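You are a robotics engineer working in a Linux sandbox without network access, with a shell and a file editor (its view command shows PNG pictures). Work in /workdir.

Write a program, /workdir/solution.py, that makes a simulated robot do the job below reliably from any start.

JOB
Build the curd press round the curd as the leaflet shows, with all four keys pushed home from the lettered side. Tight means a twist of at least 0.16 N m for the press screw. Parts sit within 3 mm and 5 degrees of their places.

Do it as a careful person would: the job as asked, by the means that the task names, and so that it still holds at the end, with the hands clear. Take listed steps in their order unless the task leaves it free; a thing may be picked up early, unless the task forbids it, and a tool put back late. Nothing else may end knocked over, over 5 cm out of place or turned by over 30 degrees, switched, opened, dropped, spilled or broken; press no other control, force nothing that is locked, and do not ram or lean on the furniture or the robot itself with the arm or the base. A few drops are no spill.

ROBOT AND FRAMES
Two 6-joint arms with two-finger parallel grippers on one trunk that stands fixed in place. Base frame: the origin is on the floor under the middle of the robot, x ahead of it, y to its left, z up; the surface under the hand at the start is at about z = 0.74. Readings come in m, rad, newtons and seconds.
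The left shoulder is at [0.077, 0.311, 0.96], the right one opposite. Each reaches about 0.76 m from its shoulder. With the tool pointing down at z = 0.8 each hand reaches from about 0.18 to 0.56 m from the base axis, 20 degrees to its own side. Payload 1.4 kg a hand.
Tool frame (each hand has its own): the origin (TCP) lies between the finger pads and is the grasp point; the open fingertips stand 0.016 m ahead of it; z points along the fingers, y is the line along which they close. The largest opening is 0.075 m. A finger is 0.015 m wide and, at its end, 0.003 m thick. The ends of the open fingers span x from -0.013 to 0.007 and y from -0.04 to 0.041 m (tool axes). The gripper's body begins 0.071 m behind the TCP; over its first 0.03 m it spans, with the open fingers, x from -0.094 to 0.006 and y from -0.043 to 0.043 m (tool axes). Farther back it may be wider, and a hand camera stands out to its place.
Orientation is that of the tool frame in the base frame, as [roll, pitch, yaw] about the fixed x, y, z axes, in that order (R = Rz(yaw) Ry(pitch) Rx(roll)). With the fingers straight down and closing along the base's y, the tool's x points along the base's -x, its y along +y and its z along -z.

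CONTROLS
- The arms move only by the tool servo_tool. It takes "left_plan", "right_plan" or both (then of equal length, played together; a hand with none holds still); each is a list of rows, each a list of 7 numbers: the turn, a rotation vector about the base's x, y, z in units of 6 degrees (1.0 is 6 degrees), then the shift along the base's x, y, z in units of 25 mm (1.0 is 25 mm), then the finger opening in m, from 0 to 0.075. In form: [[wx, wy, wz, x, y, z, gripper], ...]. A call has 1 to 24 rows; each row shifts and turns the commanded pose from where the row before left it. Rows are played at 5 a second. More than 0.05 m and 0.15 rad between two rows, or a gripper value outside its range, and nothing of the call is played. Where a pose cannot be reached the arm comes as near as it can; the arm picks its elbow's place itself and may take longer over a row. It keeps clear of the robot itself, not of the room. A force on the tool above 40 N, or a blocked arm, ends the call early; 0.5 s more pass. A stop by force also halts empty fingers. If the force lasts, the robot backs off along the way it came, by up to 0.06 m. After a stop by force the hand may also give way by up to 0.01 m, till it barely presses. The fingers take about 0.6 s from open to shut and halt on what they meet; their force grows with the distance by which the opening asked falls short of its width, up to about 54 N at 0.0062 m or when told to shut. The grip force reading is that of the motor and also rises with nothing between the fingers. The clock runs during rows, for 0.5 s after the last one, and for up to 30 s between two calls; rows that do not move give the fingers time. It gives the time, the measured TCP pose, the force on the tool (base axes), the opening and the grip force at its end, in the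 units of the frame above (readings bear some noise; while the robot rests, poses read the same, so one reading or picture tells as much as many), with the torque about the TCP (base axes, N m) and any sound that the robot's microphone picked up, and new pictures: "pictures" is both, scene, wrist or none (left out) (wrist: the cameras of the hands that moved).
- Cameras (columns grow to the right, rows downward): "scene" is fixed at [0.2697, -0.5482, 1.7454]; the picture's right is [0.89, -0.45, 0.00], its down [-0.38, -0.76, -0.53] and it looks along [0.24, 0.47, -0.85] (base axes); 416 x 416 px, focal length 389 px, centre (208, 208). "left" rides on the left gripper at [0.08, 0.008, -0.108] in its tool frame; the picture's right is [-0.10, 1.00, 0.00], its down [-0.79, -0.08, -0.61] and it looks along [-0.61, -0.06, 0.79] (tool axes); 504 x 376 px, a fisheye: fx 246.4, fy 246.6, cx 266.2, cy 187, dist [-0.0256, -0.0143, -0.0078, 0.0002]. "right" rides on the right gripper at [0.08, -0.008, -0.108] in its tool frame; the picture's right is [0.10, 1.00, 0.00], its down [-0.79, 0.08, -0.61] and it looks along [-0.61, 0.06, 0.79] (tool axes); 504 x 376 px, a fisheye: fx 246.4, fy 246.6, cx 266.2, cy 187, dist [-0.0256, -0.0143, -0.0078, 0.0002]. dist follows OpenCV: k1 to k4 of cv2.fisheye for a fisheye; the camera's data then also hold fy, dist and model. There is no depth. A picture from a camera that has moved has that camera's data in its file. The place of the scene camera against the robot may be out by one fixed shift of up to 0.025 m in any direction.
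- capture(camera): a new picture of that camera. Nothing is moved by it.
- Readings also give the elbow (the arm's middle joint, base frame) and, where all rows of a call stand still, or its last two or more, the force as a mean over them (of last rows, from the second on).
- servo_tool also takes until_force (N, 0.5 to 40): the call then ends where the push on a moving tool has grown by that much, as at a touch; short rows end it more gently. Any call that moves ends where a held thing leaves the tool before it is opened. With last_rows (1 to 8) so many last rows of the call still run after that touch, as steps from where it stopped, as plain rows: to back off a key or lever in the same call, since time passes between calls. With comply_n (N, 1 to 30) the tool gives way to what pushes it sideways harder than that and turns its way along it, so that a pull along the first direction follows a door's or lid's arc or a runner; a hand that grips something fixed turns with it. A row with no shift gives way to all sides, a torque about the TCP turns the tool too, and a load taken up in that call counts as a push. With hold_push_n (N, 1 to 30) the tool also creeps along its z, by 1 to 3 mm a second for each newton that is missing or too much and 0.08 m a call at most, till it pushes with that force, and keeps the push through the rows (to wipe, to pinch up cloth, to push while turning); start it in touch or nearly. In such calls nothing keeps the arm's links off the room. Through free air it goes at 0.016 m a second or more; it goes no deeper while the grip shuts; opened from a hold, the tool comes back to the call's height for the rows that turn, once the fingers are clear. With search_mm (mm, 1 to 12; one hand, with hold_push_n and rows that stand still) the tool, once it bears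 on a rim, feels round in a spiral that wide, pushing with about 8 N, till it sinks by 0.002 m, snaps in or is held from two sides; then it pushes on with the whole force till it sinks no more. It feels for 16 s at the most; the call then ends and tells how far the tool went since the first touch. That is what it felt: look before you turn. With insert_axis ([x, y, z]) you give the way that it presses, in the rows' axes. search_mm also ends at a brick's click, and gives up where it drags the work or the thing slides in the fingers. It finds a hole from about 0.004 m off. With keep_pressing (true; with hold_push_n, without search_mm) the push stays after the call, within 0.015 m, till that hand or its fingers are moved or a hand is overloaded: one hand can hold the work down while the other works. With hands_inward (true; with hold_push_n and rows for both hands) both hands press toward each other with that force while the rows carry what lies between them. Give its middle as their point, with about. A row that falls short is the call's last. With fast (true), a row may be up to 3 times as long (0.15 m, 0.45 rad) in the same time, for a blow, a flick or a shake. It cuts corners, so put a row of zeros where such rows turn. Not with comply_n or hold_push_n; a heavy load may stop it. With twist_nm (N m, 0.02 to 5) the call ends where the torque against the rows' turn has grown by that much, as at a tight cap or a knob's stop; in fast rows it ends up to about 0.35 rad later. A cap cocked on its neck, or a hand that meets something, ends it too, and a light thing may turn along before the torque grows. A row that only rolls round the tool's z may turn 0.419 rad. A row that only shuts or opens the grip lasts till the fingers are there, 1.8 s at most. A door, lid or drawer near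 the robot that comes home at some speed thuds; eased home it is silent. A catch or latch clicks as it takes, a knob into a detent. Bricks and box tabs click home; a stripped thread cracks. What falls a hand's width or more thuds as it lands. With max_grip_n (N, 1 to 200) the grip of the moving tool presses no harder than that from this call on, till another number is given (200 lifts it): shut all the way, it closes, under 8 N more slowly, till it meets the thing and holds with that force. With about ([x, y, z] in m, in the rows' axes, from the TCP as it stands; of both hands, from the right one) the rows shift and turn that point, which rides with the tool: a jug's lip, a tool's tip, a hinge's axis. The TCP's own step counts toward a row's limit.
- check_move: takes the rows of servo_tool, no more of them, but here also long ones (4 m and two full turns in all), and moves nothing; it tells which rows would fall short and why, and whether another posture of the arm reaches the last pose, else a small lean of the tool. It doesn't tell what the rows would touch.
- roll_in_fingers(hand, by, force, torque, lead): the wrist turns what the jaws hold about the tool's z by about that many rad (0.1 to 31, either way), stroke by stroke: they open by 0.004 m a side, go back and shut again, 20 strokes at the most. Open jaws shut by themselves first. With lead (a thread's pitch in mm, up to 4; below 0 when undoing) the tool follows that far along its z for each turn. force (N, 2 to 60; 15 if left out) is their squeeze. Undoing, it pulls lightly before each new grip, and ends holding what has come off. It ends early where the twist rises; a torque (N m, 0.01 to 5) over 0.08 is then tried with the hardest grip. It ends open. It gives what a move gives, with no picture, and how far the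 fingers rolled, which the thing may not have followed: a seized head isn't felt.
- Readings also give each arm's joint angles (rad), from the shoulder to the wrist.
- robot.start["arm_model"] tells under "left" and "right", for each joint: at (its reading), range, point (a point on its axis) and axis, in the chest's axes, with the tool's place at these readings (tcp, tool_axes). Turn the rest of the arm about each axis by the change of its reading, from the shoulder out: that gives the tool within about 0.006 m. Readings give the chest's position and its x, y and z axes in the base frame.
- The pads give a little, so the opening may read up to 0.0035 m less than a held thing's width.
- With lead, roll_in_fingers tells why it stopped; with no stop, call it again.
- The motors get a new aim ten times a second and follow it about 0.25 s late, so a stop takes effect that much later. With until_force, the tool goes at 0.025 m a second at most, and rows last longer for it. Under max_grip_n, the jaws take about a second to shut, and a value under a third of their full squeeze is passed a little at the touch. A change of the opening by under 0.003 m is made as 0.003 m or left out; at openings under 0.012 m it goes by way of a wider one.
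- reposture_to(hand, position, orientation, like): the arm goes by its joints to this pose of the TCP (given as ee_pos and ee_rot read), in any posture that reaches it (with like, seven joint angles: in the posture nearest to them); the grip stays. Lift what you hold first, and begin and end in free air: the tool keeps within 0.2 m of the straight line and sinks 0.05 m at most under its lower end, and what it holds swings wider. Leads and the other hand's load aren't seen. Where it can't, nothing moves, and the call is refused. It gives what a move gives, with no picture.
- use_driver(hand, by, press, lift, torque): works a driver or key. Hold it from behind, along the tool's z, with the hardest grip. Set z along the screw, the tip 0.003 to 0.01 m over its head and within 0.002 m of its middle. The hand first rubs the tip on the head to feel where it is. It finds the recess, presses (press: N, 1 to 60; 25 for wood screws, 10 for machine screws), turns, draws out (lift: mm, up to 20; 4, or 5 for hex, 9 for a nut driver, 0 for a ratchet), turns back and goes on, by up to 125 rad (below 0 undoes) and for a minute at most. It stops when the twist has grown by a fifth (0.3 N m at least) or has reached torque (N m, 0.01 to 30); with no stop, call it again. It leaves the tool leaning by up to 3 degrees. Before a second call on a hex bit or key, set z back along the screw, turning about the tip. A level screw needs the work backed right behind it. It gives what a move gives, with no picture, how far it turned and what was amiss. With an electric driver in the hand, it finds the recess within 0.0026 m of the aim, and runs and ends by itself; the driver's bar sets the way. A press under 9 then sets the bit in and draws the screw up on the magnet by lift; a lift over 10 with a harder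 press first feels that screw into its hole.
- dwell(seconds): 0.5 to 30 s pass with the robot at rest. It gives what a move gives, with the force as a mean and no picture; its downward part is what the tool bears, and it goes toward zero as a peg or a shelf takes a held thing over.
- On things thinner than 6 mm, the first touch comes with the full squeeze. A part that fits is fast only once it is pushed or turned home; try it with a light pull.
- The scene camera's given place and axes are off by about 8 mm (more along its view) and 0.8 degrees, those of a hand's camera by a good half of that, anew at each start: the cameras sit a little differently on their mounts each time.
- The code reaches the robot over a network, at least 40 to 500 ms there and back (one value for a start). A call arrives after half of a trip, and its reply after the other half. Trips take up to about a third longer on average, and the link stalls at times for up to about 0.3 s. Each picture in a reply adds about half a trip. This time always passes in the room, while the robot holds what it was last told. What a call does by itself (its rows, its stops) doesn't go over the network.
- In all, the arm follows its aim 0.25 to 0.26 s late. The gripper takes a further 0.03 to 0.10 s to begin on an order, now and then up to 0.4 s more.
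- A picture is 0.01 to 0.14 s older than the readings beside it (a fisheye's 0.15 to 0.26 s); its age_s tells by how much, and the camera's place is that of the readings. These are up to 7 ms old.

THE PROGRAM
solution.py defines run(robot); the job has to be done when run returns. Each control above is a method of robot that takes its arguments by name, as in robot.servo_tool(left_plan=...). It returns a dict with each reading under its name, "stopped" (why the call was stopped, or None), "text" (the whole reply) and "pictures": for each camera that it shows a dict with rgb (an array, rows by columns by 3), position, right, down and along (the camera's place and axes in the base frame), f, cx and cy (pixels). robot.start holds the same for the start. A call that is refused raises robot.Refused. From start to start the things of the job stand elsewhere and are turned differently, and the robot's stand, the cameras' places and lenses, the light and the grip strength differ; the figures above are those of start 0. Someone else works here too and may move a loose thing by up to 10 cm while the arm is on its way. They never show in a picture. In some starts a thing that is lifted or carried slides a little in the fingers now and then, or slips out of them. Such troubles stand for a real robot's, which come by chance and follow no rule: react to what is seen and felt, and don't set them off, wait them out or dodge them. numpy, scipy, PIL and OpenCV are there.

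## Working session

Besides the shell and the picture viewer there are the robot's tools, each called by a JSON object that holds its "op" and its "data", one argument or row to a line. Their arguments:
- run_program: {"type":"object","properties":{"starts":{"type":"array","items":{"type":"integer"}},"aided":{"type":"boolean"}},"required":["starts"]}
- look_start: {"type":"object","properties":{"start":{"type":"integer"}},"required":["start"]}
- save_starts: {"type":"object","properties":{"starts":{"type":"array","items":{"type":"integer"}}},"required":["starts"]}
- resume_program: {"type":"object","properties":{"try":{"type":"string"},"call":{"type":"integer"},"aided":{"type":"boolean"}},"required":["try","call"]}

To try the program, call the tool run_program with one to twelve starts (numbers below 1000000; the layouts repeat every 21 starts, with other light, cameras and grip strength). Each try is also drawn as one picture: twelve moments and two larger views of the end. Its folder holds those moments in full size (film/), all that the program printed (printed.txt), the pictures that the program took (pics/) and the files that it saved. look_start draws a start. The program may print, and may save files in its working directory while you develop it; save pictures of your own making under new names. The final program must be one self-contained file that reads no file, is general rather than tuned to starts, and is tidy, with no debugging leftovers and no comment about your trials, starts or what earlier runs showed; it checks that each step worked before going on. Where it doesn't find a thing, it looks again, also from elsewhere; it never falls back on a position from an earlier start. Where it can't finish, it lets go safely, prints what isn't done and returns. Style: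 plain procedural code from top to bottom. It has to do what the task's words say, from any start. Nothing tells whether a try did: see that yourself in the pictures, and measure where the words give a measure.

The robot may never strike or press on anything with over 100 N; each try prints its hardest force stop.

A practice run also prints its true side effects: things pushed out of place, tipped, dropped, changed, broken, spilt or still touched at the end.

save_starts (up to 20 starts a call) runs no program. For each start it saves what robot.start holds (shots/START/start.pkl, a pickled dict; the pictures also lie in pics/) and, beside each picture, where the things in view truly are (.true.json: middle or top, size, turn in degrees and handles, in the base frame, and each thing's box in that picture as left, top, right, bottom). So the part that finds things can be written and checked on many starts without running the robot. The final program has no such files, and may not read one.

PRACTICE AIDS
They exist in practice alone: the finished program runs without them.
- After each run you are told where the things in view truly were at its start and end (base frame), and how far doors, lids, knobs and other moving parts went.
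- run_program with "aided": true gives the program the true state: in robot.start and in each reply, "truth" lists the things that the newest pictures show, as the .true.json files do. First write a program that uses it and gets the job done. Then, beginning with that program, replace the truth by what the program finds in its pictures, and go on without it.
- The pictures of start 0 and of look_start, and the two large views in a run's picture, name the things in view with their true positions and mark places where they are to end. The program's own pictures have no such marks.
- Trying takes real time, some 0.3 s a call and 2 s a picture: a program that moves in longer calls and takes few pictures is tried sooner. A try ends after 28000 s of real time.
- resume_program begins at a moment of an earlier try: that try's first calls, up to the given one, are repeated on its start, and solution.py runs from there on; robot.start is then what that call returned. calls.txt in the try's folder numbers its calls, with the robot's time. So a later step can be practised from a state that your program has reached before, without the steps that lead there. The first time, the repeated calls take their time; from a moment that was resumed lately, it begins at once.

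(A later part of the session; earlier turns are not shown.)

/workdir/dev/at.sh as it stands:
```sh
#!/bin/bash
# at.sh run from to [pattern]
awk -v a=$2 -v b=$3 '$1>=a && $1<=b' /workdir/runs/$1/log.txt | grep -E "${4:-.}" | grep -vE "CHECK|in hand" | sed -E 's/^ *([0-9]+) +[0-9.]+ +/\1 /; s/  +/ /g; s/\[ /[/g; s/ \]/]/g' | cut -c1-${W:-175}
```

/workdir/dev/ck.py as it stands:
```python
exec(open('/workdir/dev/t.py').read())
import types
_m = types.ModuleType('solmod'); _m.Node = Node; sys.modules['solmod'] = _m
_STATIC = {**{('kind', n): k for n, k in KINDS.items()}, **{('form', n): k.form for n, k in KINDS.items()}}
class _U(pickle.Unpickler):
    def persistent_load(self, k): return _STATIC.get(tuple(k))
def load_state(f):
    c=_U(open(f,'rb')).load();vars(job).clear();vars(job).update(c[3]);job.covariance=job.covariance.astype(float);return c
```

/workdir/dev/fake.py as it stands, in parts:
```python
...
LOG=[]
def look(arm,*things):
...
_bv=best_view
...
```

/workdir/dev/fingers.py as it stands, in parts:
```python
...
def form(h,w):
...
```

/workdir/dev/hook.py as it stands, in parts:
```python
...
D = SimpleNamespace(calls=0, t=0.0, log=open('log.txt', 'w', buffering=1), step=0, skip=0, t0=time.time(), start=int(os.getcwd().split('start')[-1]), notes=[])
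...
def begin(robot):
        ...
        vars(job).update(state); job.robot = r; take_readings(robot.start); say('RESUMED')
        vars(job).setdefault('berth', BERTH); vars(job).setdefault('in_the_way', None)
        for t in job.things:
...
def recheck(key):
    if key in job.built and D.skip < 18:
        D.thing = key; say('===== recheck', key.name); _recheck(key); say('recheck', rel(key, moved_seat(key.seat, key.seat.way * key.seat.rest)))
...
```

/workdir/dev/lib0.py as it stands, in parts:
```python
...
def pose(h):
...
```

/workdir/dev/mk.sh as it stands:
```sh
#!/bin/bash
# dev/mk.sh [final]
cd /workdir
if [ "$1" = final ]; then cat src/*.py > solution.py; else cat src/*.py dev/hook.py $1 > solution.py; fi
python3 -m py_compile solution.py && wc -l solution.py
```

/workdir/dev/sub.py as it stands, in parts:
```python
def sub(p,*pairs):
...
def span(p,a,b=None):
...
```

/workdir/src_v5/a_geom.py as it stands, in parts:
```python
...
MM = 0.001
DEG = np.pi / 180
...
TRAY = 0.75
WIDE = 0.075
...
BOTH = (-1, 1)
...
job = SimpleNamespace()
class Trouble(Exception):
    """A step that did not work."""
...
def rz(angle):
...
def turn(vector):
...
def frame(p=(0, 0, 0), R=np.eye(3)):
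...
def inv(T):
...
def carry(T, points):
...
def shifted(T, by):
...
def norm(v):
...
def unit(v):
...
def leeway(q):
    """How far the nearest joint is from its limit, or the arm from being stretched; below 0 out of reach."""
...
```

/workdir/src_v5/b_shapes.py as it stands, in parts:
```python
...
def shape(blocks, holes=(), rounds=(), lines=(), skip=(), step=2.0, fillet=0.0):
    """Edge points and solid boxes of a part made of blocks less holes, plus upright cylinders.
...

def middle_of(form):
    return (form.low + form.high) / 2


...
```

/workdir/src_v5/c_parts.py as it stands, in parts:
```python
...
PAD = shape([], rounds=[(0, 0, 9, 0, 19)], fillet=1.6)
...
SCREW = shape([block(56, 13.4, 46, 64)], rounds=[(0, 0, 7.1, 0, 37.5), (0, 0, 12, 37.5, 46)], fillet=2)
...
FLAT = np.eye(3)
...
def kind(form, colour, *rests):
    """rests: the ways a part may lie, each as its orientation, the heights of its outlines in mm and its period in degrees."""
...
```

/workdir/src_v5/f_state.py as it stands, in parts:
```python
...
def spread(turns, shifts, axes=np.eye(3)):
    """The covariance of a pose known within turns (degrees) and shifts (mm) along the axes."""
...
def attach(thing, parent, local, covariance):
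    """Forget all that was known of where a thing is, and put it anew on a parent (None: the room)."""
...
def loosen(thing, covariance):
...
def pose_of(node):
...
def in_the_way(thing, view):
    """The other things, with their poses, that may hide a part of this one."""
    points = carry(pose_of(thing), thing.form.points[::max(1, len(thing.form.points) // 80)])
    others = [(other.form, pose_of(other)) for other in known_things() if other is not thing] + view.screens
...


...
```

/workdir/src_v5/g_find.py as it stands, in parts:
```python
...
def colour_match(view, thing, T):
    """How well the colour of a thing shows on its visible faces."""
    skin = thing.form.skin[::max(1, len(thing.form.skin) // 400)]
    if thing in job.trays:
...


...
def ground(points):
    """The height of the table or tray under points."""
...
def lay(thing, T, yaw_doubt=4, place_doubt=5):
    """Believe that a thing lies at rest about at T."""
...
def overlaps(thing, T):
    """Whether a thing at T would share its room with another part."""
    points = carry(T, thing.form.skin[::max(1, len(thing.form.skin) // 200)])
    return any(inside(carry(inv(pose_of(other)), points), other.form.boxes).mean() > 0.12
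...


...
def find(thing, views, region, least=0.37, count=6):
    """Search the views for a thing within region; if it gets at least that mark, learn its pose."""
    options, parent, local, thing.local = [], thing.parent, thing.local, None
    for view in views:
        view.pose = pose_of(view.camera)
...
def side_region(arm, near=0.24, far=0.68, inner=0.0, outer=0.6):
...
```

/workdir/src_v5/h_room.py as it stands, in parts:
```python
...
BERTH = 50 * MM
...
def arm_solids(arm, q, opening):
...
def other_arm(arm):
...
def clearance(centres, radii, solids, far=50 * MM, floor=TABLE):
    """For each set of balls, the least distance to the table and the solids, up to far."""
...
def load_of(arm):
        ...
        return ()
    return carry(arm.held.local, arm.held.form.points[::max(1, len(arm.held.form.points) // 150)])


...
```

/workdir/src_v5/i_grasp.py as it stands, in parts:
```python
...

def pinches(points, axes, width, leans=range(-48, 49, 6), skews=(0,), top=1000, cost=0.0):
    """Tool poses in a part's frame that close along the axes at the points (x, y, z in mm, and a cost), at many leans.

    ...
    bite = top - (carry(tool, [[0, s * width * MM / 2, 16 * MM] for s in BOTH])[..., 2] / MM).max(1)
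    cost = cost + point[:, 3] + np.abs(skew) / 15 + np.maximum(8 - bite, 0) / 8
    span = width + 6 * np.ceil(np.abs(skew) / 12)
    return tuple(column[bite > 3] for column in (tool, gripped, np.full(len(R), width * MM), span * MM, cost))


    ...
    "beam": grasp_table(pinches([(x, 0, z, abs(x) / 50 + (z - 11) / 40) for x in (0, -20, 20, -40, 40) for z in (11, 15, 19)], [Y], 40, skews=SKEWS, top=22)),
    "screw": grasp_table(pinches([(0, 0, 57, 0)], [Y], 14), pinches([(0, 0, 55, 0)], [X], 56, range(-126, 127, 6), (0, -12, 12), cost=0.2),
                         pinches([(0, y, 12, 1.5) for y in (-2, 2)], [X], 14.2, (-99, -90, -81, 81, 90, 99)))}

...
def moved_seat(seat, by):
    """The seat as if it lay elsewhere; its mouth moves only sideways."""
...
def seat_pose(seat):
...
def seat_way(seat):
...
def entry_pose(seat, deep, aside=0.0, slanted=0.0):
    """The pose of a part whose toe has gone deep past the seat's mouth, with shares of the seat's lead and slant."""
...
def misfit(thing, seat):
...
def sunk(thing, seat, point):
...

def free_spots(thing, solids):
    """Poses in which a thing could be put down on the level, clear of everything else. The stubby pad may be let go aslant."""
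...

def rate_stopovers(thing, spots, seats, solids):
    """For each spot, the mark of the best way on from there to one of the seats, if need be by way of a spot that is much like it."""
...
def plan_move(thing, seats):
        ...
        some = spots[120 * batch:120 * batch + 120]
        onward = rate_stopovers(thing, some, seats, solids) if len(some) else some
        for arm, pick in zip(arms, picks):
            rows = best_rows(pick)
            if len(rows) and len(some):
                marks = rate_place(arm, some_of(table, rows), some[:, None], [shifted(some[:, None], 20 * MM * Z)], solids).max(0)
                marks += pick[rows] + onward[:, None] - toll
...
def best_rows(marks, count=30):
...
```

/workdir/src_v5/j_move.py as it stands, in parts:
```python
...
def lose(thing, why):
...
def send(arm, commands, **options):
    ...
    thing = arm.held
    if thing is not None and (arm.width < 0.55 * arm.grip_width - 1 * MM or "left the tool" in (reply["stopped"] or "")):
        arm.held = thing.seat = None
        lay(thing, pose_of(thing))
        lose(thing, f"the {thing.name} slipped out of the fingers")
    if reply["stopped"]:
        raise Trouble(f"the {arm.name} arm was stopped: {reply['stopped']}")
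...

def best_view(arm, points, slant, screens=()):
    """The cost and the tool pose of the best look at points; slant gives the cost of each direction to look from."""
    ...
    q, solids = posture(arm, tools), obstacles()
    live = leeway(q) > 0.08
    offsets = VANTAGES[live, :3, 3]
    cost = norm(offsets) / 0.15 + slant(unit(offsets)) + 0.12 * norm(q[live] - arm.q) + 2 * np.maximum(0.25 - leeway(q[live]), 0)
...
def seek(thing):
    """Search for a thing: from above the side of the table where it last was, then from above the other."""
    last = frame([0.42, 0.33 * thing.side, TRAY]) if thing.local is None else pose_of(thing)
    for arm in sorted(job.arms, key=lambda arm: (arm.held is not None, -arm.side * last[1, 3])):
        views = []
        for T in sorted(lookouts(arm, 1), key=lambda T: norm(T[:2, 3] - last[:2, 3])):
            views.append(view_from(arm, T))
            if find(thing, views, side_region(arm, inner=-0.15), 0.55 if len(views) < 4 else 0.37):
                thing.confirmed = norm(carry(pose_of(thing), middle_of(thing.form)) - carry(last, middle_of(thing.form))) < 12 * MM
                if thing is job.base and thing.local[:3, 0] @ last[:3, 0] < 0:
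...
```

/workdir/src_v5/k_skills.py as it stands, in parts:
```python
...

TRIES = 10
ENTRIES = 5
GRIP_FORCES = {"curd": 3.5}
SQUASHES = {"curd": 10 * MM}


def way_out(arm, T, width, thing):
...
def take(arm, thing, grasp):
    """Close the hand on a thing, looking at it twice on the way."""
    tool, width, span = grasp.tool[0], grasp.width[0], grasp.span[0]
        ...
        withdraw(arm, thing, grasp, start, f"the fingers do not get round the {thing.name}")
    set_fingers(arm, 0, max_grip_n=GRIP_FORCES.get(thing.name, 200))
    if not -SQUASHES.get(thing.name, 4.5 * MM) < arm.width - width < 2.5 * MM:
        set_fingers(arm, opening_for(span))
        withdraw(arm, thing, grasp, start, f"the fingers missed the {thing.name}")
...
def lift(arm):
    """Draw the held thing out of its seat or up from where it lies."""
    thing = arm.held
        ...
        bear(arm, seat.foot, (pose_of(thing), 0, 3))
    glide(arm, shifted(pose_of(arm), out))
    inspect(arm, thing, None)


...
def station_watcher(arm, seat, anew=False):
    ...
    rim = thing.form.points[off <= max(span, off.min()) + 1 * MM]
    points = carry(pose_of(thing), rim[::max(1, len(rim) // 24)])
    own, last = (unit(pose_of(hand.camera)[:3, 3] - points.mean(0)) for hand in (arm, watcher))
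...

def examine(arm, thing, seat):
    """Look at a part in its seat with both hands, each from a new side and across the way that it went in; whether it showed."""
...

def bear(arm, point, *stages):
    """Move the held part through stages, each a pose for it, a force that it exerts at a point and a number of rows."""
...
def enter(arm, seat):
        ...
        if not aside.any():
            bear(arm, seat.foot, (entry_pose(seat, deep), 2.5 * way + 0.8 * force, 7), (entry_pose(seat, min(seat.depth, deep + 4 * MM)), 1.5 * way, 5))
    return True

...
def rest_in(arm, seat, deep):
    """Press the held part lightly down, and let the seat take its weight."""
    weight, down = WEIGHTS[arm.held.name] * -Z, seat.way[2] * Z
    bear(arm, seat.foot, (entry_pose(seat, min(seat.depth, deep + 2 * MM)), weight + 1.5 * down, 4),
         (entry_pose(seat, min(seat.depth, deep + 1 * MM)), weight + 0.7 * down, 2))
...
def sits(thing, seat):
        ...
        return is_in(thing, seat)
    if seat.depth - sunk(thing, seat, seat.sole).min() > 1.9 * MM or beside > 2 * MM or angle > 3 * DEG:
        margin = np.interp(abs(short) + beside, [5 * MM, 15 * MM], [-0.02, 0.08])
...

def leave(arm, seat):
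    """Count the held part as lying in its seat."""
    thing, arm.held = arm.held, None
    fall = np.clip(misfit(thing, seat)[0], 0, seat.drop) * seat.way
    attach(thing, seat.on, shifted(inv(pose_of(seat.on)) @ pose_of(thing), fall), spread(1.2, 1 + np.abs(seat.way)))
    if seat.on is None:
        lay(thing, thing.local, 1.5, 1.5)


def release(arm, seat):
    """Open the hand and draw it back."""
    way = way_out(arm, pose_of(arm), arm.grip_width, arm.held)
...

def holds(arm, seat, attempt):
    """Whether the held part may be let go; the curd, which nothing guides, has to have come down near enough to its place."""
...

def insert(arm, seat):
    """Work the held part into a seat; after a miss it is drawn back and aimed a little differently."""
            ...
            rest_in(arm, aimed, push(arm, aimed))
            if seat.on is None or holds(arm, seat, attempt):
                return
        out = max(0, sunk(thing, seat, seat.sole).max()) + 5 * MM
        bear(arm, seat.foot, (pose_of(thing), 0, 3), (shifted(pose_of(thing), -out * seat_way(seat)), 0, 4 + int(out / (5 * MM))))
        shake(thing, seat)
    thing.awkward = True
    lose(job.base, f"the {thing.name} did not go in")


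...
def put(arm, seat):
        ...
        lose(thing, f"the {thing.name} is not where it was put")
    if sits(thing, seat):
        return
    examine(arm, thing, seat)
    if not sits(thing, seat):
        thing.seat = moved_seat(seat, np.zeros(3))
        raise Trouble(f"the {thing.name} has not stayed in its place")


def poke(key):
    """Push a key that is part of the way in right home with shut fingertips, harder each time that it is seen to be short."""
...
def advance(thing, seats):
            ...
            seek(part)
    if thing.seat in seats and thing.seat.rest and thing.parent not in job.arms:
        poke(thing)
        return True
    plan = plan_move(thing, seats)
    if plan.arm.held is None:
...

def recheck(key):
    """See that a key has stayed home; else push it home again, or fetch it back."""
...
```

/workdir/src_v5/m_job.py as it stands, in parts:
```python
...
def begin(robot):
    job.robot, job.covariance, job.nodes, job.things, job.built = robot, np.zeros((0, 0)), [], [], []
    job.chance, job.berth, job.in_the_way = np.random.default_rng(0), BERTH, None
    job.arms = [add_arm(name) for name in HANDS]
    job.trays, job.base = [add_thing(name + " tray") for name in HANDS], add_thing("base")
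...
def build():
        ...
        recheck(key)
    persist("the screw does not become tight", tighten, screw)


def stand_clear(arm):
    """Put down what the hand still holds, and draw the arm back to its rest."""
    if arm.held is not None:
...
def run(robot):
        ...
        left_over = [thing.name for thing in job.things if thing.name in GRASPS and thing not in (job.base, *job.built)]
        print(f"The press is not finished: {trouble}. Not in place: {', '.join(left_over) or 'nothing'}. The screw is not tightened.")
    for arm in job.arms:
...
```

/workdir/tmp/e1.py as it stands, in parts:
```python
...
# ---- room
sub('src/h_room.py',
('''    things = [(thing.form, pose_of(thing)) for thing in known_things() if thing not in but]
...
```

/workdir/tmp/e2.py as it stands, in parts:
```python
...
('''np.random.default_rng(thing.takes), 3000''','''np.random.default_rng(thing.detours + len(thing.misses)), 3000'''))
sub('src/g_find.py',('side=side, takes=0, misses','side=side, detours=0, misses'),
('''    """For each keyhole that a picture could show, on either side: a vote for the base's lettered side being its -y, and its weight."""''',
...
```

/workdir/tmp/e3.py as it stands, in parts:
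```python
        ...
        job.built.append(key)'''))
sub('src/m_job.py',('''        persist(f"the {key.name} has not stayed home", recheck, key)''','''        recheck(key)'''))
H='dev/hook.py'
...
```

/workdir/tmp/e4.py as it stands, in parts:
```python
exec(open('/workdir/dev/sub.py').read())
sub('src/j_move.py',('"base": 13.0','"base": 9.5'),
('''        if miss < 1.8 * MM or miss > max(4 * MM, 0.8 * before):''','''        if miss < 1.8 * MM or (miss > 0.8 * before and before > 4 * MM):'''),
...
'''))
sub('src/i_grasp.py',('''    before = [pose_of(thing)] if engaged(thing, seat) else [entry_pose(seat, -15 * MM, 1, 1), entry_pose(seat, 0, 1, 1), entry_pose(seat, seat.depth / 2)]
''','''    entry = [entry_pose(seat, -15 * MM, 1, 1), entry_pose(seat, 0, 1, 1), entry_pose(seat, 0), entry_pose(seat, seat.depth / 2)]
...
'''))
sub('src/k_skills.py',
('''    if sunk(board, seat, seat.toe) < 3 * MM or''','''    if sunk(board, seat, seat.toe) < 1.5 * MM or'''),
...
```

```bash
cd /workdir && cat dev/sub.py && python3 - <<'E'
exec(open('dev/sub.py').read())
sub('src/j_move.py',
('''    if thing is not None and (arm.width < 0.55 * arm.grip_width - 1 * MM or "left the tool" in (reply["stopped"] or "")):
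        arm.held = thing.seat = None
        lay(thing, pose_of(thing))
        lose(thing, f"the {thing.name} slipped out of the fingers")
''','''    if thing is not None and arm.grip_width > 0 and (arm.width < 0.55 * arm.grip_width - 1 * MM or "left the tool" in (reply["stopped"] or "")):
        abandon(arm)
        raise Trouble(f"the {thing.name} slipped out of the fingers")
'''),
('''def best_view(arm, points, slant, screens=()):''','''def best_view(arm, points, slant, screens=(), nearest=0.0):'''),
('''    live = leeway(q) > 0.08
''','''    live = (leeway(q) > 0.08) & (norm(VANTAGES[:, :3, 3]) > nearest)
'''),
('''    """Search for a thing: from above the side of the table where it last was, then from above the other."""
    last = frame([0.42, 0.33 * thing.side, TRAY]) if thing.local is None else pose_of(thing)
    for arm in sorted(job.arms, key=lambda arm: (arm.held is not None, -arm.side * last[1, 3])):
        views = []
        for T in sorted(lookouts(arm, 1), key=lambda T: norm(T[:2, 3] - last[:2, 3])):
            views.append(view_from(arm, T))
            if find(thing, views, side_region(arm, inner=-0.15), 0.55 if len(views) < 4 else 0.37):
''','''    """Search for a thing: from above where it last was, from above that side of the table, and then from above the other."""
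    last = frame([0.42, 0.33 * thing.side, TRAY]) if thing.local is None else pose_of(thing)
    for arm in sorted(job.arms, key=lambda arm: (arm.held is not None, -arm.side * last[1, 3])):
        views, poses = [], sorted(lookouts(arm, 1), key=lambda T: norm(T[:2, 3] - last[:2, 3]))
        if arm.held is None and arm.side * last[1, 3] > -0.1:
            toward = 3 * Z + job.chance.normal(0, 0.4, 3)
            _, close = best_view(arm, carry(last, thinned(thing.form.points, 24)), lambda ways: -ways @ toward, nearest=0.2)
            poses = poses if close is None else [close] + poses
        for T in poses:
            views.append(view_from(arm, T))
            if len(views) >= len(thing.kind.rests) and find(thing, views, side_region(arm, inner=-0.15), 0.37 if T is poses[-1] else 0.55):
'''))
sub('src/g_find.py',
('''    """Search the views for a thing within region; if it gets at least that mark, learn its pose."""
    options, parent, local, thing.local = [], thing.parent, thing.local, None
''','''    """Search the views for a thing where it last was and within region; if it gets at least that mark, learn its pose."""
    options = [] if thing.local is None else [(np.inf, pose_of(thing), views[0])]
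    parent, local, thing.local = thing.parent, thing.local, None
'''),
('''thing.form.skin[::max(1, len(thing.form.skin) // 400)]''','''thinned(thing.form.skin, 400)'''),
('''thing.form.skin[::max(1, len(thing.form.skin) // 200)]''','''thinned(thing.form.skin, 200)'''))
sub('src/f_state.py',('''thing.form.points[::max(1, len(thing.form.points) // 80)]''','''thinned(thing.form.points, 80)'''))
sub('src/h_room.py',('''arm.held.form.points[::max(1, len(arm.held.form.points) // 150)]''','''thinned(arm.held.form.points, 150)'''))
sub('src/b_shapes.py',('''def middle_of(form):''','''def thinned(points, count):
    return points[::max(1, len(points) // count)]


def middle_of(form):'''))
sub('src/i_grasp.py',
('''skews=(0,), top=1000, cost=0.0):''','''skews=(0,), top=1000, spare=0):'''),
('''    cost = cost + point[:, 3] + np.abs(skew) / 15''','''    cost = point[:, 3] + np.abs(skew) / 15'''),
('''    span = width + 6 * np.ceil''','''    span = width + spare + 6 * np.ceil'''),
('''pinches([(0, 0, 55, 0)], [X], 56, range(-126, 127, 6), (0, -12, 12), cost=0.2),
''','''pinches([(0, 0, 55, 0.4)], [X], 56, range(-54, 55, 6), (0, -12, 12), spare=5),
                         *[pinches([(0, y * s, 55, 0.2) for y in (2.5, 5)], [X], 56, range(60, 127, 6), (0, -12, 12), spare=5) for s in BOTH],
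'''))
E
python3 - <<'E'
import numpy as np
exec(''.join(open(f'/workdir/src/{n}.py').read() for n in 'a_geom b_shapes c_parts d_vision e_hand f_state g_find h_room i_grasp'.split()))
t=pinches([(0,2.5,55,0)],[X],56,(60,90,-90))
for T in t[0]: print(T[:3,2].round(2), T[:3,1].round(2), (T[:3,3]*1000).round(1))
E
```

```text
def sub(p,*pairs):
    p='/workdir/'+p;s=open(p).read()
    for a,b in pairs:
        assert s.count(a)==1,(p,a,s.count(a))
        s=s.replace(a,b)
    open(p,'w').write(s)
def span(p,a,b=None):
    s=open('/workdir/'+p).read();return s[s.index(a):s.index(b) if b else None]
[ 0.   -0.87 -0.5 ] [-1.  0.  0.] [ 0.  11.2 60. ]
[ 0. -1. -0.] [-1.  0.  0.] [ 0.  12.5 55. ]
[ 0.  1. -0.] [-1.  0.  0.] [ 0.  -7.5 55. ]
[ 0.    0.87 -0.5 ] [1. 0. 0.] [ 0.  -6.2 60. ]
[ 0.  1. -0.] [1. 0. 0.] [ 0.  -7.5 55. ]
[ 0. -1. -0.] [1. 0. 0.] [ 0.  12.5 55. ]
```

```bash
cd /workdir && python3 - <<'E'
exec(open('dev/sub.py').read())
sub('src/i_grasp.py',
('''pinches([(0, 0, 55, 0.4)], [X], 56, range(-54, 55, 6), (0, -12, 12), spare=5),
                         *[pinches([(0, y * s, 55, 0.2) for y in (2.5, 5)], [X], 56, range(60, 127, 6), (0, -12, 12), spare=5) for s in BOTH],
''','''pinches([(0, y, 55, 0.2) for y in (0, -4, 4)], [X], 56, range(-126, 127, 6), (0, -12, 12), spare=5),
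'''),
(span('src/i_grasp.py','def free_spots','def rate_stopovers'),
'''def is_roomy(form, spots, solids, room):
    """For each of the spots, whether a thing there has level ground and nothing else that far all round it."""
    points = carry(spots, thinned(form.points, 60))
    heights = np.array([ground((points + room * way).reshape(-1, 3)).reshape(points.shape[:2]) for way in (X, -X, Y, -Y)])
    return (np.ptp(heights, axis=(0, 2)) == 0) & (clearance(points + (room + 8 * MM) * Z, 0, solids) > room + 6 * MM)


def free_spots(thing, solids):
    """Poses in which a thing could be put down on the level, clear of everything else. The stubby pad may be let go aslant."""
    form, rng, count = thing.form, np.random.default_rng(thing.detours + len(thing.misses)), 3000
    rests = np.array([R for R, _, _ in thing.kind.rests if form is not SCREW or R is not FLAT])
    R = rz(rng.uniform(0, 2 * np.pi, count)) @ rests[rng.integers(len(rests), size=count)]
    R = turn(rng.uniform(-1, 1, (count, 3)) * 15 * DEG * (form is PAD)) @ R
    middles = rng.uniform([0.34, -0.48, 0], [0.58, 0.48, 0], (count, 3))
    middles[::3, :2] = carry(thing.origin, middle_of(form))[:2] + rng.normal(0, 30 * MM, (count // 3, 2))
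    spots = frame(middles, R) @ frame(-middle_of(form))
    points = carry(spots, thinned(form.points, 60))
    spots = shifted(spots, (ground(middles) - points[..., 2].min(1))[:, None] * Z)
    return spots[(points[..., 0].min(1) > 0.29) & (np.abs(points[..., 1]).max(1) < 0.56) & is_roomy(form, spots, solids, 6 * MM)]


'''),
('''        onward = rate_stopovers(thing, some, seats, solids) if len(some) else some
        for arm, pick in zip(arms, picks):
            rows = best_rows(pick)
            if len(rows) and len(some):
''','''        if not len(some):
            break
        onward = rate_stopovers(thing, some, seats, solids) - 0.3 * ~is_roomy(thing.form, some, solids, 18 * MM)
        for arm, pick in zip(arms, picks):
            rows = best_rows(pick)
            if len(rows):
'''))
sub('src/k_skills.py',
('TRIES = 10','TRIES = 12'),
('''GRIP_FORCES = {"curd": 3.5}
''','''GRIP_FORCES = {"curd": 3.5}
LIGHT_GRIP = 8
FULL_GRIP = 200
'''),
('''    """Close the hand on a thing, looking at it twice on the way."""''',
 '''    """Close the hand on a thing, looking at it twice on the way; only lightly if it is askew in a rack, where it cannot right itself."""'''),
('''    set_fingers(arm, 0, max_grip_n=GRIP_FORCES.get(thing.name, 200))
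    if not -SQUASHES.get(thing.name, 4.5 * MM) < arm.width - width < 2.5 * MM:
''','''    askew = (span - width) * (thing.parent in job.trays)
    set_fingers(arm, 0, max_grip_n=LIGHT_GRIP if askew else GRIP_FORCES.get(thing.name, FULL_GRIP))
    if not -SQUASHES.get(thing.name, 4.5 * MM) < arm.width - width < askew + 2.5 * MM:
'''),
('''    """Draw the held thing out of its seat or up from where it lies."""''','''    """Draw the held thing out of its seat or up from where it lies, and grip it firmly unless it is soft."""'''),
('''    glide(arm, shifted(pose_of(arm), out))
    inspect(arm, thing, None)
''','''    land(arm, shifted(pose_of(arm), out))
    if thing.name not in GRIP_FORCES:
        set_fingers(arm, 0, max_grip_n=FULL_GRIP)
    inspect(arm, thing, None)
'''),
('''rim[::max(1, len(rim) // 24)]''','''thinned(rim, 24)'''),
(span('src/k_skills.py','def examine','def bear'),
'''def side_view(viewer, thing, seat):
    """The points of a part that stand out of its seat, and the cost of looking at them along its way in or from the side as so far."""
    way, inward = seat_way(seat), thing.form.points @ (seat.local[:3, :3].T @ seat.way)
    points = carry(seat_pose(seat), thinned(thing.form.points[inward < inward.min() + 20 * MM], 24))
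    last = unit(pose_of(viewer.camera)[:3, 3] - points.mean(0))
    return points, lambda ways: 1.5 * (ways @ way) ** 2 + np.maximum(ways @ last, 0) ** 8


def examine(arm, thing, seat):
    """Look at a part in its seat anew with both hands; if it does not sit there, it has to be taken again."""
    for viewer, other in itertools.permutations((arm, other_arm(arm))):
        watch(viewer, *side_view(viewer, thing, seat), arm_solids(other, other.q, other.width))
    look_with_both(arm, thing)
    if not sits(thing, seat):
        thing.seat = moved_seat(seat, np.zeros(3))
        raise Trouble(f"the {thing.name} has not stayed in its place")


'''),
('''            bear(arm, seat.foot, (entry_pose(seat, deep), 2.5 * way + 0.8 * force, 7), (entry_pose(seat, min(seat.depth, deep + 4 * MM)), 1.5 * way, 5))
''','''            deep, down = (min(seat.depth, deep), 0) if seat.drop else (deep, way)
            bear(arm, seat.foot, (entry_pose(seat, deep), 2.5 * down + 0.8 * force, 7), (entry_pose(seat, min(seat.depth, deep + 4 * MM)), 1.5 * down, 5))
'''),
('''    """Press the held part lightly down, and let the seat take its weight."""
    weight, down = WEIGHTS[arm.held.name] * -Z, seat.way[2] * Z
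''','''    """Press the held part lightly down and let the seat take its weight, unless it is to drop in."""
    weight, down = np.outer([-WEIGHTS[arm.held.name], seat.way[2]], Z) * (seat.drop == 0)
'''),
('''or beside > 2 * MM or angle > 3 * DEG:''','''or beside > (2 if thing.name in SQUASHES else 2.7) * MM or angle > 3 * DEG:'''),
(span('src/k_skills.py','def leave','def release'),
'''def leave(arm, seat):
    """Count the held part as lying in its seat, or else on what is under it."""
    thing, arm.held = arm.held, None
    if seat is None or seat.on is None:
        lay(thing, pose_of(thing), 1.5, 1.5)
    else:
        fall = np.clip(misfit(thing, seat)[0], 0, seat.drop) * seat.way
        attach(thing, seat.on, shifted(inv(pose_of(seat.on)) @ pose_of(thing), fall), spread(1.2, 1 + np.abs(seat.way)))


'''),
(span('src/k_skills.py','def holds','def insert'),
'''def abandon(arm):
    """Draw the hand back from a thing that has slipped out; it is lost unless it was in the mouth of its seat."""
    thing, seat = arm.held, arm.held.seat
    if not (seat and seat.on and sunk(thing, seat, seat.toe) > 0 and misfit(thing, seat)[1] < 6 * MM):
        thing.seat, thing.lost = None, True
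    release(arm, thing.seat)


def holds(arm, seat, attempt):
    """Whether the held part may be let go; the curd, which nothing guides, has to have come down near enough to its place."""
    thing = arm.held
    if seat.on is None:
        return thing is job.base or thing.name in SQUASHES or misfit(thing, seat)[0] < 6 * MM
    if thing.name in SQUASHES:
        return misfit(thing, seat)[1] < (1.3 + 0.6 * attempt) * MM
    shake(thing, seat)
    inspect(arm, thing, seat)
    return is_in(thing, seat)


'''),
('''            if seat.on is None or holds(arm, seat, attempt):''','''            if holds(arm, seat, attempt):'''),
('''4 + int(out / (5 * MM))))
        shake(thing, seat)
''','''4 + int(out / (5 * MM))))
        if seat.on is None:
            raise Trouble(f"something lies where the {thing.name} was to be put down")
        shake(thing, seat)
'''),
('''    if sits(thing, seat):
        return
    examine(arm, thing, seat)
    if not sits(thing, seat):
        thing.seat = moved_seat(seat, np.zeros(3))
        raise Trouble(f"the {thing.name} has not stayed in its place")


def poke''','''    if not sits(thing, seat):
        examine(arm, thing, seat)


def poke'''),
('''    if thing.seat in seats and thing.seat.rest and thing.parent not in job.arms:
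        poke(thing)
        return True
''','''    if thing.seat in seats and thing.parent not in job.arms:
        if thing.seat.rest:
            poke(thing)
        else:
            examine(job.arms[1], thing, thing.seat)
        return True
'''),
(span('src/k_skills.py','def recheck'),
'''def peer_at(key, seat):
    """Look at a key from the side with the right hand, from up to three directions, and note whether it is seen to be home."""
    arm, key.home = job.arms[1], False
    for _ in range(3):
        _, T = best_view(arm, *side_view(arm, key, seat))
        if T is not None:
            travel(arm, T, WIDE)
            if key in look(arm, job.base, *job.built, key):
                key.home = misfit(key, seat)[0] < 1.2 * MM
                break
    return True


def recheck(key):
    """See that a key has stayed home; else push it home again, or fetch it back."""
    job.built.remove(key)
    loosen(key, spread(0.3, [0.2, 5, 0.2], key.local))
    persist(f"the {key.name} cannot be looked at", peer_at, key, moved_seat(key.seat, key.seat.way * key.seat.rest))
    if key.home:
        job.built.append(key)
    else:
        install(key, key.seats)
'''))
sub('src/m_job.py',
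('''    job.chance, job.berth, job.in_the_way = np.random.default_rng(0), BERTH, None
''','''    job.chance, job.berth, job.in_the_way, job.tight = np.random.default_rng(0), BERTH, None, False
'''),
('''    persist("the screw does not become tight", tighten, screw)
''','''    persist("the screw does not become tight", tighten, screw)
    job.tight = True
    for key in short_keys + long_keys:
        recheck(key)
'''),
('''Not in place: {', '.join(left_over) or 'nothing'}. The screw is not tightened.")''',
 '''Not in place: {', '.join(left_over) or 'nothing'}. The screw is {'' if job.tight else 'not '}tight.")'''))
E
cat dev/fake.py | head -150
```

```text
# kinematic stand-in for the robot: checks planning and control flow, no pictures
exec(open('/workdir/dev/study.py').read().split('H2=')[0])
class Fake:
    class Refused(Exception): pass
    def __init__(s,start):
        s.start=start;s.T={h:read_pose(start,h) for h in HANDS};s.w={h:.075 for h in HANDS};s.screw=None;s.t=0;s.calls=0;s.pics=0
    def servo_tool(s,left_plan=None,right_plan=None,**o):
        for h,p in zip(HANDS,(left_plan,right_plan)):
            for r in p or []:
                six=np.array(r[:6])*ROW_UNITS;assert norm(six[:3])<.15 and norm(six[3:])<.05
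                s.T[h]=nudged(s.T[h],six);s.w[h]=r[6] if r[6]>0 else s.width;s.t+=.2
        s.t+=.8;s.calls+=1;r={'stopped':None,'text':''}
        for h in HANDS:
            r[h+'_ee_pos']=s.T[h][:3,3];r[h+'_ee_rot']=Rotation.from_matrix(s.T[h][:3,:3]).as_euler('xyz');r[h+'_gripper_width']=s.w[h]
            r[h+'_contact_force']=r[h+'_ft_torque']=[0,0,.6*(s.screw is not None and over_pad(s.screw)<0)];r[h+'_joint angles']=None
        return r
JOINT_FLEX=JOINT_FLEX*0;JOINT_BACKLASH=JOINT_BACKLASH*0;JOINT_STICKING=JOINT_STICKING*1e-3;JOINT_STIFFNESS=JOINT_STIFFNESS*1e4
LOG=[]
def look(arm,*things):
    job.robot.pics+=1;return [t for t in things if is_known(t)]
def observe(v,t): pass
def keyhole_signs(v,b): return [(-1,1,5)]
_take=take
def take(arm,thing,grasp):
    job.robot.width=grasp.width[0]
    if STRESS and thing.name in LOOSE and not hasattr(thing,'moved') and RNG.random()<.6:
        thing.moved=True
        for _ in range(200):
            d=RNG.uniform(.03,.1)*rz(RNG.uniform(0,7))@X;T=pose_of(thing);c=carry(T,middle_of(thing.form))
            U=settled(thing,shifted(pivot(c,Z*RNG.normal(0,.3))@T,d))[0];p=carry(U,thing.form.points[::3])
            if clearance(p+2*MM*Z,0,obstacles(thing,*job.trays),floor=0)>4*MM and .27<(c+d)[0]<.6 and p[:,0].min()>.22 and abs((c+d)[1])<.52 and np.ptp(ground(p))==0:
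                lay(thing,U);thing.seat=None;LOG.append('mv');raise Trouble('m')
    _take(arm,thing,grasp)
    if STRESS:
        p=PAD_POINT*Z;k=.3 if thing.name in('base','beam') else 1
        thing.local=shifted(pivot(p,RNG.normal(0,[.5,3,.5])*DEG*k)@thing.local,RNG.normal(0,[1.2,.2,1.2])*MM)
STRESS=int(os.environ.get('STRESS',0));LOOSE=('curd','plate','follower','pad','beam','screw')
def seek(thing): thing.lost=False;return True
def agreement(thing,T): return 1.0
_tighten=tighten
def tighten(screw):
    job.robot.screw=screw;return bool(os.environ.get("ONLY")) or _tighten(screw)
_plan=plan_move
def plan_move(thing,seats):
    t0=time.time();P=_plan(thing,seats)
    if thing.parent not in job.arms: LOG.append(f"{thing.name[:2]}{P.arm.name[0].upper()}{abs(P.mark):.1f}"+('' if P.seat in seats else '>'))
    return P
_poke=poke
def poke(key):
    job.robot.width=0;_poke(key);LOG.append('poke')
_bv=best_view
def best_view(arm,points,slant,screens=()):
    c,T=_bv(arm,points,slant,screens)
    if len(screens) and c>5: LOG.append(f'w{c:.1f}')
    return c,T
_install=install
def install(thing,seats):
    only=os.environ.get('ONLY')
    if only and thing.name not in only.split(','):
        attach(thing,seats[0].on,seats[0].local,np.zeros((6,6)));thing.seat=seats[0];thing.seats=seats;job.built+=[thing]*(thing is not job.base);return
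    try: _install(thing,seats)
    except Trouble:
        dump(f'/workdir/tmp/fail_{STRESS}_{CUR}_{thing.name[:3]}.pkl',thing,seats);LOG.append('FAIL');attach(thing,seats[0].on,seats[0].local,np.zeros((6,6)));thing.seat=seats[0]
        for a in job.arms: a.held=None
def print(*a,**k):
    if str(a[0]).startswith('Trying'):
        m='['+a[0][14:]+']'
        if m not in LOG[-3:] and m!='[m]': LOG.append(m)
    else: __builtins__.print(*a,**k)
def dump(p,thing,seats):
    import pickle
    pickle.dump(([(t.name,pose_of(t)) for t in known_things()],known_things().index(thing),[a.errors for a in job.arms],getattr(thing,'origin',None)),open(p,'wb'))
def setup(s,flip=False):
    by=world(s);R=Fake(survey(s)[0]);job.robot=R;job.base=by['base'][0];job.trays.sort(key=lambda t:t.name)
    if flip: job.base.local=job.base.local@frame(R=rz(np.pi))
    for a in job.arms: a.q_seen,a.command,a.opening,a.slack=a.q,a.q,WIDE,np.zeros(6)
    job.berth,job.in_the_way=BERTH,None
    if 'pad' not in by: t=add_thing('pad',1);t.lost=False;t.local=frame([.4,.25,.75])
    ex=pk(f'/workdir/dev/extra{s}.pkl');ref=job.trays[1].local
    if 'screw' not in by: t=add_thing('screw',-1);t.lost=False;t.local=ref@ex['screw']
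    t=add_thing('holder',-1);t.lost=False;t.local=ref@frame(np.array([-87.4,-98.8,0])*MM)
    for t in parts('pad'): lay(t,t.local)
    for a in job.arms if STRESS else (): a.errors[:6]=RNG.normal(0,1.3*DEG,6)
    return R
if __name__=='__main__':
    for s in map(int,sys.argv[1:]):
        CUR=s;RNG=np.random.default_rng(s+1000*STRESS);t0=time.time();LOG.clear();R=setup(s%100,s>=100)
        try: build()
        except Trouble as e: LOG.append('FAIL '+str(e))
        print(s,' '.join(LOG),f'| {R.t:.0f}s {R.calls}c {R.pics}p cpu{time.time()-t0:.0f}',flush=True)
```

```bash
cd /workdir && python3 - <<'E'
exec(open('dev/sub.py').read())
sub('src/k_skills.py',
(span('src/k_skills.py','def peer_at'),
'''def seen_home(key):
    """Whether a look with the right hand, from one of up to three sides, shows that a key is home."""
    arm, seat = job.arms[1], moved_seat(key.seat, key.seat.way * key.seat.rest)
    for _ in range(3):
        _, T = best_view(arm, *side_view(arm, key, seat))
        try:
            travel(arm, pose_of(arm) if T is None else T, WIDE)
        except Trouble:
            continue
        if key in look(arm, job.base, *job.built, key):
            return misfit(key, seat)[0] < 1.2 * MM
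    return False


def recheck(key):
    """See that a key has stayed home; else push it home again, or fetch it back."""
    job.built.remove(key)
    loosen(key, spread(0.3, [0.2, 5, 0.2], key.local))
    if seen_home(key):
        job.built.append(key)
    else:
        install(key, key.seats)
'''))
sub('dev/fake.py',('''def best_view(arm,points,slant,screens=()):
    c,T=_bv(arm,points,slant,screens)''','''def best_view(arm,points,slant,screens=(),nearest=0):
    c,T=_bv(arm,points,slant,screens,nearest)
    if T is None: LOG.append('noview')'''),("job.berth,job.in_the_way=BERTH,None","job.berth,job.in_the_way,job.tight=BERTH,None,False"))
sub('dev/hook.py',("vars(job).setdefault('in_the_way', None)","vars(job).setdefault('in_the_way', None); vars(job).setdefault('tight', False)"),
("    if key in job.built and D.skip < 18:","    if key in job.built and (D.skip < 18 or job.tight):"))
E
dev/mk.sh; (timeout 560 python3 dev/fake.py 0 2 6 11 > tmp/f1.txt 2>&1 &) ; timeout 560 python3 dev/fake.py 14 16 18 20 > tmp/f2.txt 2>&1; sleep 15; cat tmp/f1.txt tmp/f2.txt
```

```text
2707 solution.py
0 baL0.0 plL0.9 cuL0.0 siL0.2 siL0.4 w5.1 enL0.3 enL0.3 foL0.0 paL0.7 w5.6 upR1.4> upL0.1 upR0.4 loR0.3 w5.3 poke loR0.3 poke beR0.2 w5.4 shR1.3> shR0.5 poke shR0.2 w5.2 poke scR0.5 | 1187s 511c 250p cpu115
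2 baR0.2 plL0.9 cuL0.0 siL0.7 siL1.2 w5.1 enL0.3 enL1.2 foL0.0 paL1.3> paR0.6 w6.0 upR1.3> upL0.1 upR0.8 loR0.3 w5.3 poke loR0.3 poke beR1.5 w5.4 shR0.5 poke shR0.2 w5.3 poke scR1.3> scR0.4 | 1172s 499c 253p cpu145
6 baR0.3 plL0.6 cuL0.0 siL0.3 siL1.0 w5.2 enL0.4 enL0.8 foL0.0 paL2.4> paL0.8 w5.7 upR0.5 upR1.1 loR0.3 w5.3 poke loR0.3 poke beR1.3 w5.5 shR0.5 poke shR0.2 w5.3 poke scR0.0 | 1142s 488c 239p cpu103
14 baL0.8> baL0.2 plL0.6 cuL0.0 siL0.3 siL0.9 w5.0 enL0.3 enL0.7 foL0.0 paL2.2> paL0.7 w5.7 upR0.4 upR0.4 loR0.3 w5.3 poke loR0.3 poke beR2.3 w5.6 shR0.5 poke shR0.2 w5.2 poke scR1.4 | 1171s 503c 244p cpu162
16 baL0.0 plL0.6 cuL0.0 siL0.2 siL0.2 w5.1 enL0.3 enL0.3 foL0.0 paL0.7 w5.6 upR0.4 upR0.4 loR1.2 w5.4 poke loR1.1 poke beR0.2 w5.5 shR1.3> shR0.5 poke shR0.2 w5.2 poke scR0.4 | 1137s 489c 239p cpu88
18 baL0.4 plL0.8 cuL0.0 siL1.1 siL1.7> siL0.2 w5.1 enL0.7 w5.0 enL1.5 foL0.0 paL0.6 upR1.3> upL0.1 upR0.4 loR0.3 w5.3 poke loR0.3 poke beR1.6 w5.5 shR0.5 poke shR0.3 poke scR0.6 w5.7 | 1187s 509c 250p cpu120
Traceback (most recent call last):
  File "/workdir/dev/fake.py", line 88, in <module>
    CUR=s;RNG=np.random.default_rng(s+1000*STRESS);t0=time.time();LOG.clear();R=setup(s%100,s>=100)
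                                                                                ~~~~~^^^^^^^^^^^^^^
  File "/workdir/dev/fake.py", line 75, in setup
    by=world(s);R=Fake(survey(s)[0]);job.robot=R;job.base=by['base'][0];job.trays.sort(key=lambda t:t.name)
  File "<string>", line 3, in world
  File "<string>", line 3, in survey
  File "<string>", line 6, in pk
FileNotFoundError: [Errno 2] No such file or directory: '/workdir/runs/009_start20/survey.pkl'
```

```bash
cd /workdir && grep -E "===== 1[678]" runs/023_start11/log.txt; N=$(grep "===== 17" runs/023_start11/log.txt | awk '{print $1}'); head -5 runs/023_start11/calls.txt; grep -nE "^ *($((N-3))|$((N-2))|$((N-1))|$N)[ .:]" runs/023_start11/calls.txt | cut -c1-120; echo '{"tries":10,"states":true,"from":"023"}' > dev/cfg.json; dev/mk.sh
```

```text
 533 1173.3 ===== 16 short key
 569 1263.0 ===== 17 screw
 631 1462.9 ===== 17 short key
 681 1611.0 ===== 18 tighten
1 1.9 s servo_tool
2 2.0 s capture
3 4.3 s servo_tool
4 4.5 s capture
5 6.4 s servo_tool
2707 solution.pybash: 569
631: arithmetic syntax error in expression (error token is "631")
```

```bash
cd /workdir && sed -n 564,571p runs/023_start11/calls.txt; grep -E "===== 17" runs/023_start14/log.txt
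```

```text
564 1257.6 s servo_tool
565 1259.2 s servo_tool
566 1261.3 s servo_tool
567 1263.0 s servo_tool
568 1263.2 s capture
569 1266.2 s capture
570 1276.0 s servo_tool
571 1276.2 s capture
 571 1438.1 ===== 17 screw
```

{"op": "resume_program", "data": {
  "try": "023_start11",
  "call": 567,
  "aided": true
}}

```text
start 11: the program ran to its end; ended at 1372 s after 42 calls; force stops 0; side effects: none; picture: runs/024_start11/film.png
truly, at the start (base frame, m): press base middle [0.433, -0.081, 0.762], turned -164.0 degrees; drain plate middle [0.468, 0.32, 0.755], turned -90.0 degrees; curd block middle [0.346, 0.393, 0.768], turned 107.0 degrees; grooved board middle [0.59, 0.3, 0.787], turned -90.0 degrees; end board middle [0.59, 0.145, 0.781], turned -90.0 degrees; press upright middle [0.536, -0.36, 0.763], turned 86.0 degrees; grooved board middle [0.535, 0.3, 0.787], turned -90.0 degrees; end board middle [0.535, 0.145, 0.781], turned -90.0 degrees; press upright middle [0.486, -0.347, 0.763], turned 86.0 degrees; long key middle [0.432, -0.253, 0.758], turned -104.0 degrees; long key middle [0.42, -0.301, 0.758], turned -104.0 degrees; short key middle [0.385, -0.344, 0.758], turned -104.0 degrees; short key middle [0.373, -0.392, 0.758], turned -104.0 degrees; press follower middle [0.468, 0.195, 0.765], turned -90.0 degrees; thrust pad middle [0.641, 0.271, 0.749], turned 92.0 degrees; press beam middle [0.582, -0.409, 0.761], turned -104.0 degrees
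truly, at the end (base frame, m): press base middle [0.42, -0.014, 0.762], turned -17.0 degrees; grooved board middle [0.43, 0.022, 0.81], turned 163.0 degrees; end board middle [0.372, 0.001, 0.816], turned -106.0 degrees; press upright middle [0.324, 0.014, 0.841], turned -17.0 degrees; grooved board middle [0.409, -0.05, 0.81], turned -17.0 degrees; end board middle [0.468, -0.028, 0.816], turned -107.0 degrees; press upright middle [0.516, -0.043, 0.841], turned -17.0 degrees; long key middle [0.315, -0.017, 0.766], turned -17.0 degrees; long key middle [0.507, -0.074, 0.766], turned -17.0 degrees; short key middle [0.321, 0.004, 0.911], turned -16.0 degrees; short key middle [0.513, -0.053, 0.911], turned -16.0 degrees; press follower middle [0.419, -0.013, 0.848], turned 163.0 degrees; thrust pad middle [0.42, -0.013, 0.866], turned -55.0 degrees; press beam middle [0.42, -0.015, 0.896], turned 163.0 degrees; press screw middle [0.42, -0.015, 0.92], turned 28.0 degrees; frame parts board middle [0.474, -0.382, 0.755], turned -104.0 degrees
[609] The press is not finished: the screw does not become tight. Not in place: nothing. The screw is not tight.
sc64 calls 611 t 1372 real 2566
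```

```bash
cd /workdir && W=230 dev/at.sh 024_start11 560 620 | grep -v " move " | head -70
```

```text
569 RESUMED
569 ===== 17 screw
569 plan screw right -0.02 direct pt [0. 0. 57.] lean 14 skew 0 seat [421. -6. 889.]
571 look r screw 0.86/309/7 d2.4,3.2 T d[-15. -6. 2.] tilt 0 yaw -14.0
573 look r screw 0.86/267/3 d0.5,1.0 T d[-15. -6. 2.] tilt 0 yaw -14.0
577 fingers r 0.0 -> 13.4 F 57.1 moved [-0.2 -0.1 -0.7]
581 fingers r 0.0 -> 13.4 F 56.7 moved [0. -0. 0.]
582 look r screw 0.71/176/1 d0.4,1.1 T d[-15. -7. 2.] tilt 1 yaw -14.0
582 plan screw right -0.01 direct pt [0.52 0.06 55.84] lean 16 skew 0 seat [421. -6. 889.]
585 look r base 0.77/204/1 d0.5,0.1 | screw 0.67/179/0 d0.2,0.1 T [-2.6 -2.7 171.5] est [-1.6 -1.4 169.6] tilt 8 yaw 46.0
586 look l base 0.89/621/1 d0.4,0.1 | screw 0.58/357/7 d1.5,0.7 T?
588 look r base 0.78/214/2 d0.7,0.1 | screw 0.67/179/1 d0.2,0.2 T?
589 look l base 0.88/625/1 d0.2,0.0 | screw 0.65/358/3 d0.3,0.4 T?
590 set_toe 2 foot [0.1 -0.5 10.7] rot [-0.3 -7.8 0.1] toe [0.2 -0.5 9.7] F [-0. -0. -0.8]
591 enter 2 foot [-1.9 -0.6 6.3] rot [-0.2 -7.2 -0.] toe [-1.8 -0.6 5.4] F [-1.1 0. -1.]
592 enter 2 foot [1.1 -0.3 11.2] rot [-0.2 -0.1 0.1] F [0. 0. 0.]
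593 rest_in 2 foot [1.2 -0.3 11.] rot [-0.2 -0.1 0.] F [0. 0. 0.]
594 look r base 0.76/269/0 d0.2,0.0 | screw 0.68/146/1 d0.2,1.2 T?
595 look l base 0.89/621/1 d0.2,0.0 | screw 0.64/308/3 d0.2,0.8 T?
595 is_in True foot [0.8 0.1 1.4] rot [-0.4 0.2 0.2]
596 fingers r 23.0 -> 23.4 F 0.1 moved [-0. 0.1 -0.1]
598 look r base 0.70/250/2 d1.3,0.2 | screw 0.79/234/2 d2.0,0.9 T?
599 look l base 0.87/633/2 d0.1,0.0 | screw 0.65/344/2 d0.5,0.5 T?
599 is_in True foot [0.7 -0.1 -0.3] rot [-0.7 0. -0.3]
599 fits True foot [0.7 -0.1 -0.3] rot [-0.7 0. -0.3] [] -> foot [0.7 -0.1 -0.3] rot [-0.7 0. -0.3]
599 ===== recheck long key
601 look r base 0.82/289/0 d0.7,0.1 | long k 0.76/98/0 d0.3,0.1 T [99.5 -35.5 -18.4] est [100.9 -32.2 -18.] tilt 90 yaw 0.0
601 recheck foot [1. -0.2 1.5] rot [0.9 -2. -0.1]
601 ===== recheck long key
603 look r base 0.90/479/0 d0.5,0.1 | long k 0.82/99/0 d0.6,0.1 T [-100.6 -30.1 -18.6] est [-100.5 -32.1 -17.6] tilt 90 yaw 0.0
603 recheck foot [-1.1 -0.1 2.2] rot [1.1 1. 0.5]
603 ===== recheck short key
607 look r base 0.93/485/1 d0.7,0.1 | short 0.88/153/0 d0.2,0.2 T [99.8 -13.6 126.6] est [100.7 -10.3 126.7] tilt 92 yaw 1.0
607 recheck foot [-0.3 0. 0.1] rot [-1.4 0.6 -0.2]
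607 ===== recheck short key
609 look r base 0.91/303/1 d0.2,0.2 | short 0.80/164/0 d0.2,0.1 T [-100.5 -8.2 126.4] est [-99.9 -10.5 127.] tilt 92 yaw 1.0
609 recheck foot [-0.3 -0.1 0.3] rot [-1.5 -0.5 -0.4]
609 ===== 18 tighten
609 PRINT Trying again: the right arm cannot reach far enough
609 ===== 18 tighten
609 PRINT Trying again: the right arm cannot reach far enough
609 ===== 18 tighten
609 PRINT Trying again: the right arm cannot reach far enough
609 ===== 18 tighten
609 PRINT Trying again: the right arm cannot reach far enough
609 ===== 18 tighten
609 PRINT Trying again: the right arm cannot reach far enough
609 ===== 18 tighten
609 PRINT Trying again: the right arm cannot reach far enough
609 ===== 18 tighten
609 PRINT Trying again: the right arm cannot reach far enough
609 ===== 18 tighten
609 PRINT Trying again: the right arm cannot reach far enough
609 ===== 18 tighten
609 PRINT Trying again: the right arm cannot reach far enough
609 ===== 18 tighten
609 PRINT Trying again: the right arm cannot reach far enough
609 PRINT The press is not finished: the screw does not become tight. Not in place: nothing. The screw is not tight.
```

```bash
cd /workdir && cat dev/dbg.py; ls runs/024_start11/*.pkl
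```

```text
exec(open('/workdir/dev/ck.py').read())
exec('def why'+open('/workdir/dev/study.py').read().split('def why')[1])
import glob,collections
def last(run): return load_state(sorted(glob.glob(f'/workdir/runs/{run}/v/*.pkl'))[-1])
def named(n): return [t for t in job.things if t.name==n]
def reasons(arm,thing,T,col='tool'):
    tb=GRASPS[thing.name];c=collections.Counter()
    for G,w in zip(getattr(tb,col),tb.width):
        if (T@G)[2,2]<-.3:
            r=why(arm,T@G,opening_for(w),[thing])
            if r.startswith('IK'): c['IK']+=1
            else:
                p=r.split(' ',2); c['ok' if float(p[1])>-1 and float(p[0][2:])>.03 else 'lw' if float(p[1])>-1 else p[2]]+=1
    return c.most_common(8)
def scene():
    for t in known_things(): print(t.name,(carry(pose_of(t),middle_of(t.form))/MM).round(),round(yaw_of(pose_of(t))/DEG),'lost'*t.lost,end='; ')
    print()
runs/024_start11/ck_0569.pkl
runs/024_start11/ck_0582.pkl
runs/024_start11/ck_0609.pkl
```

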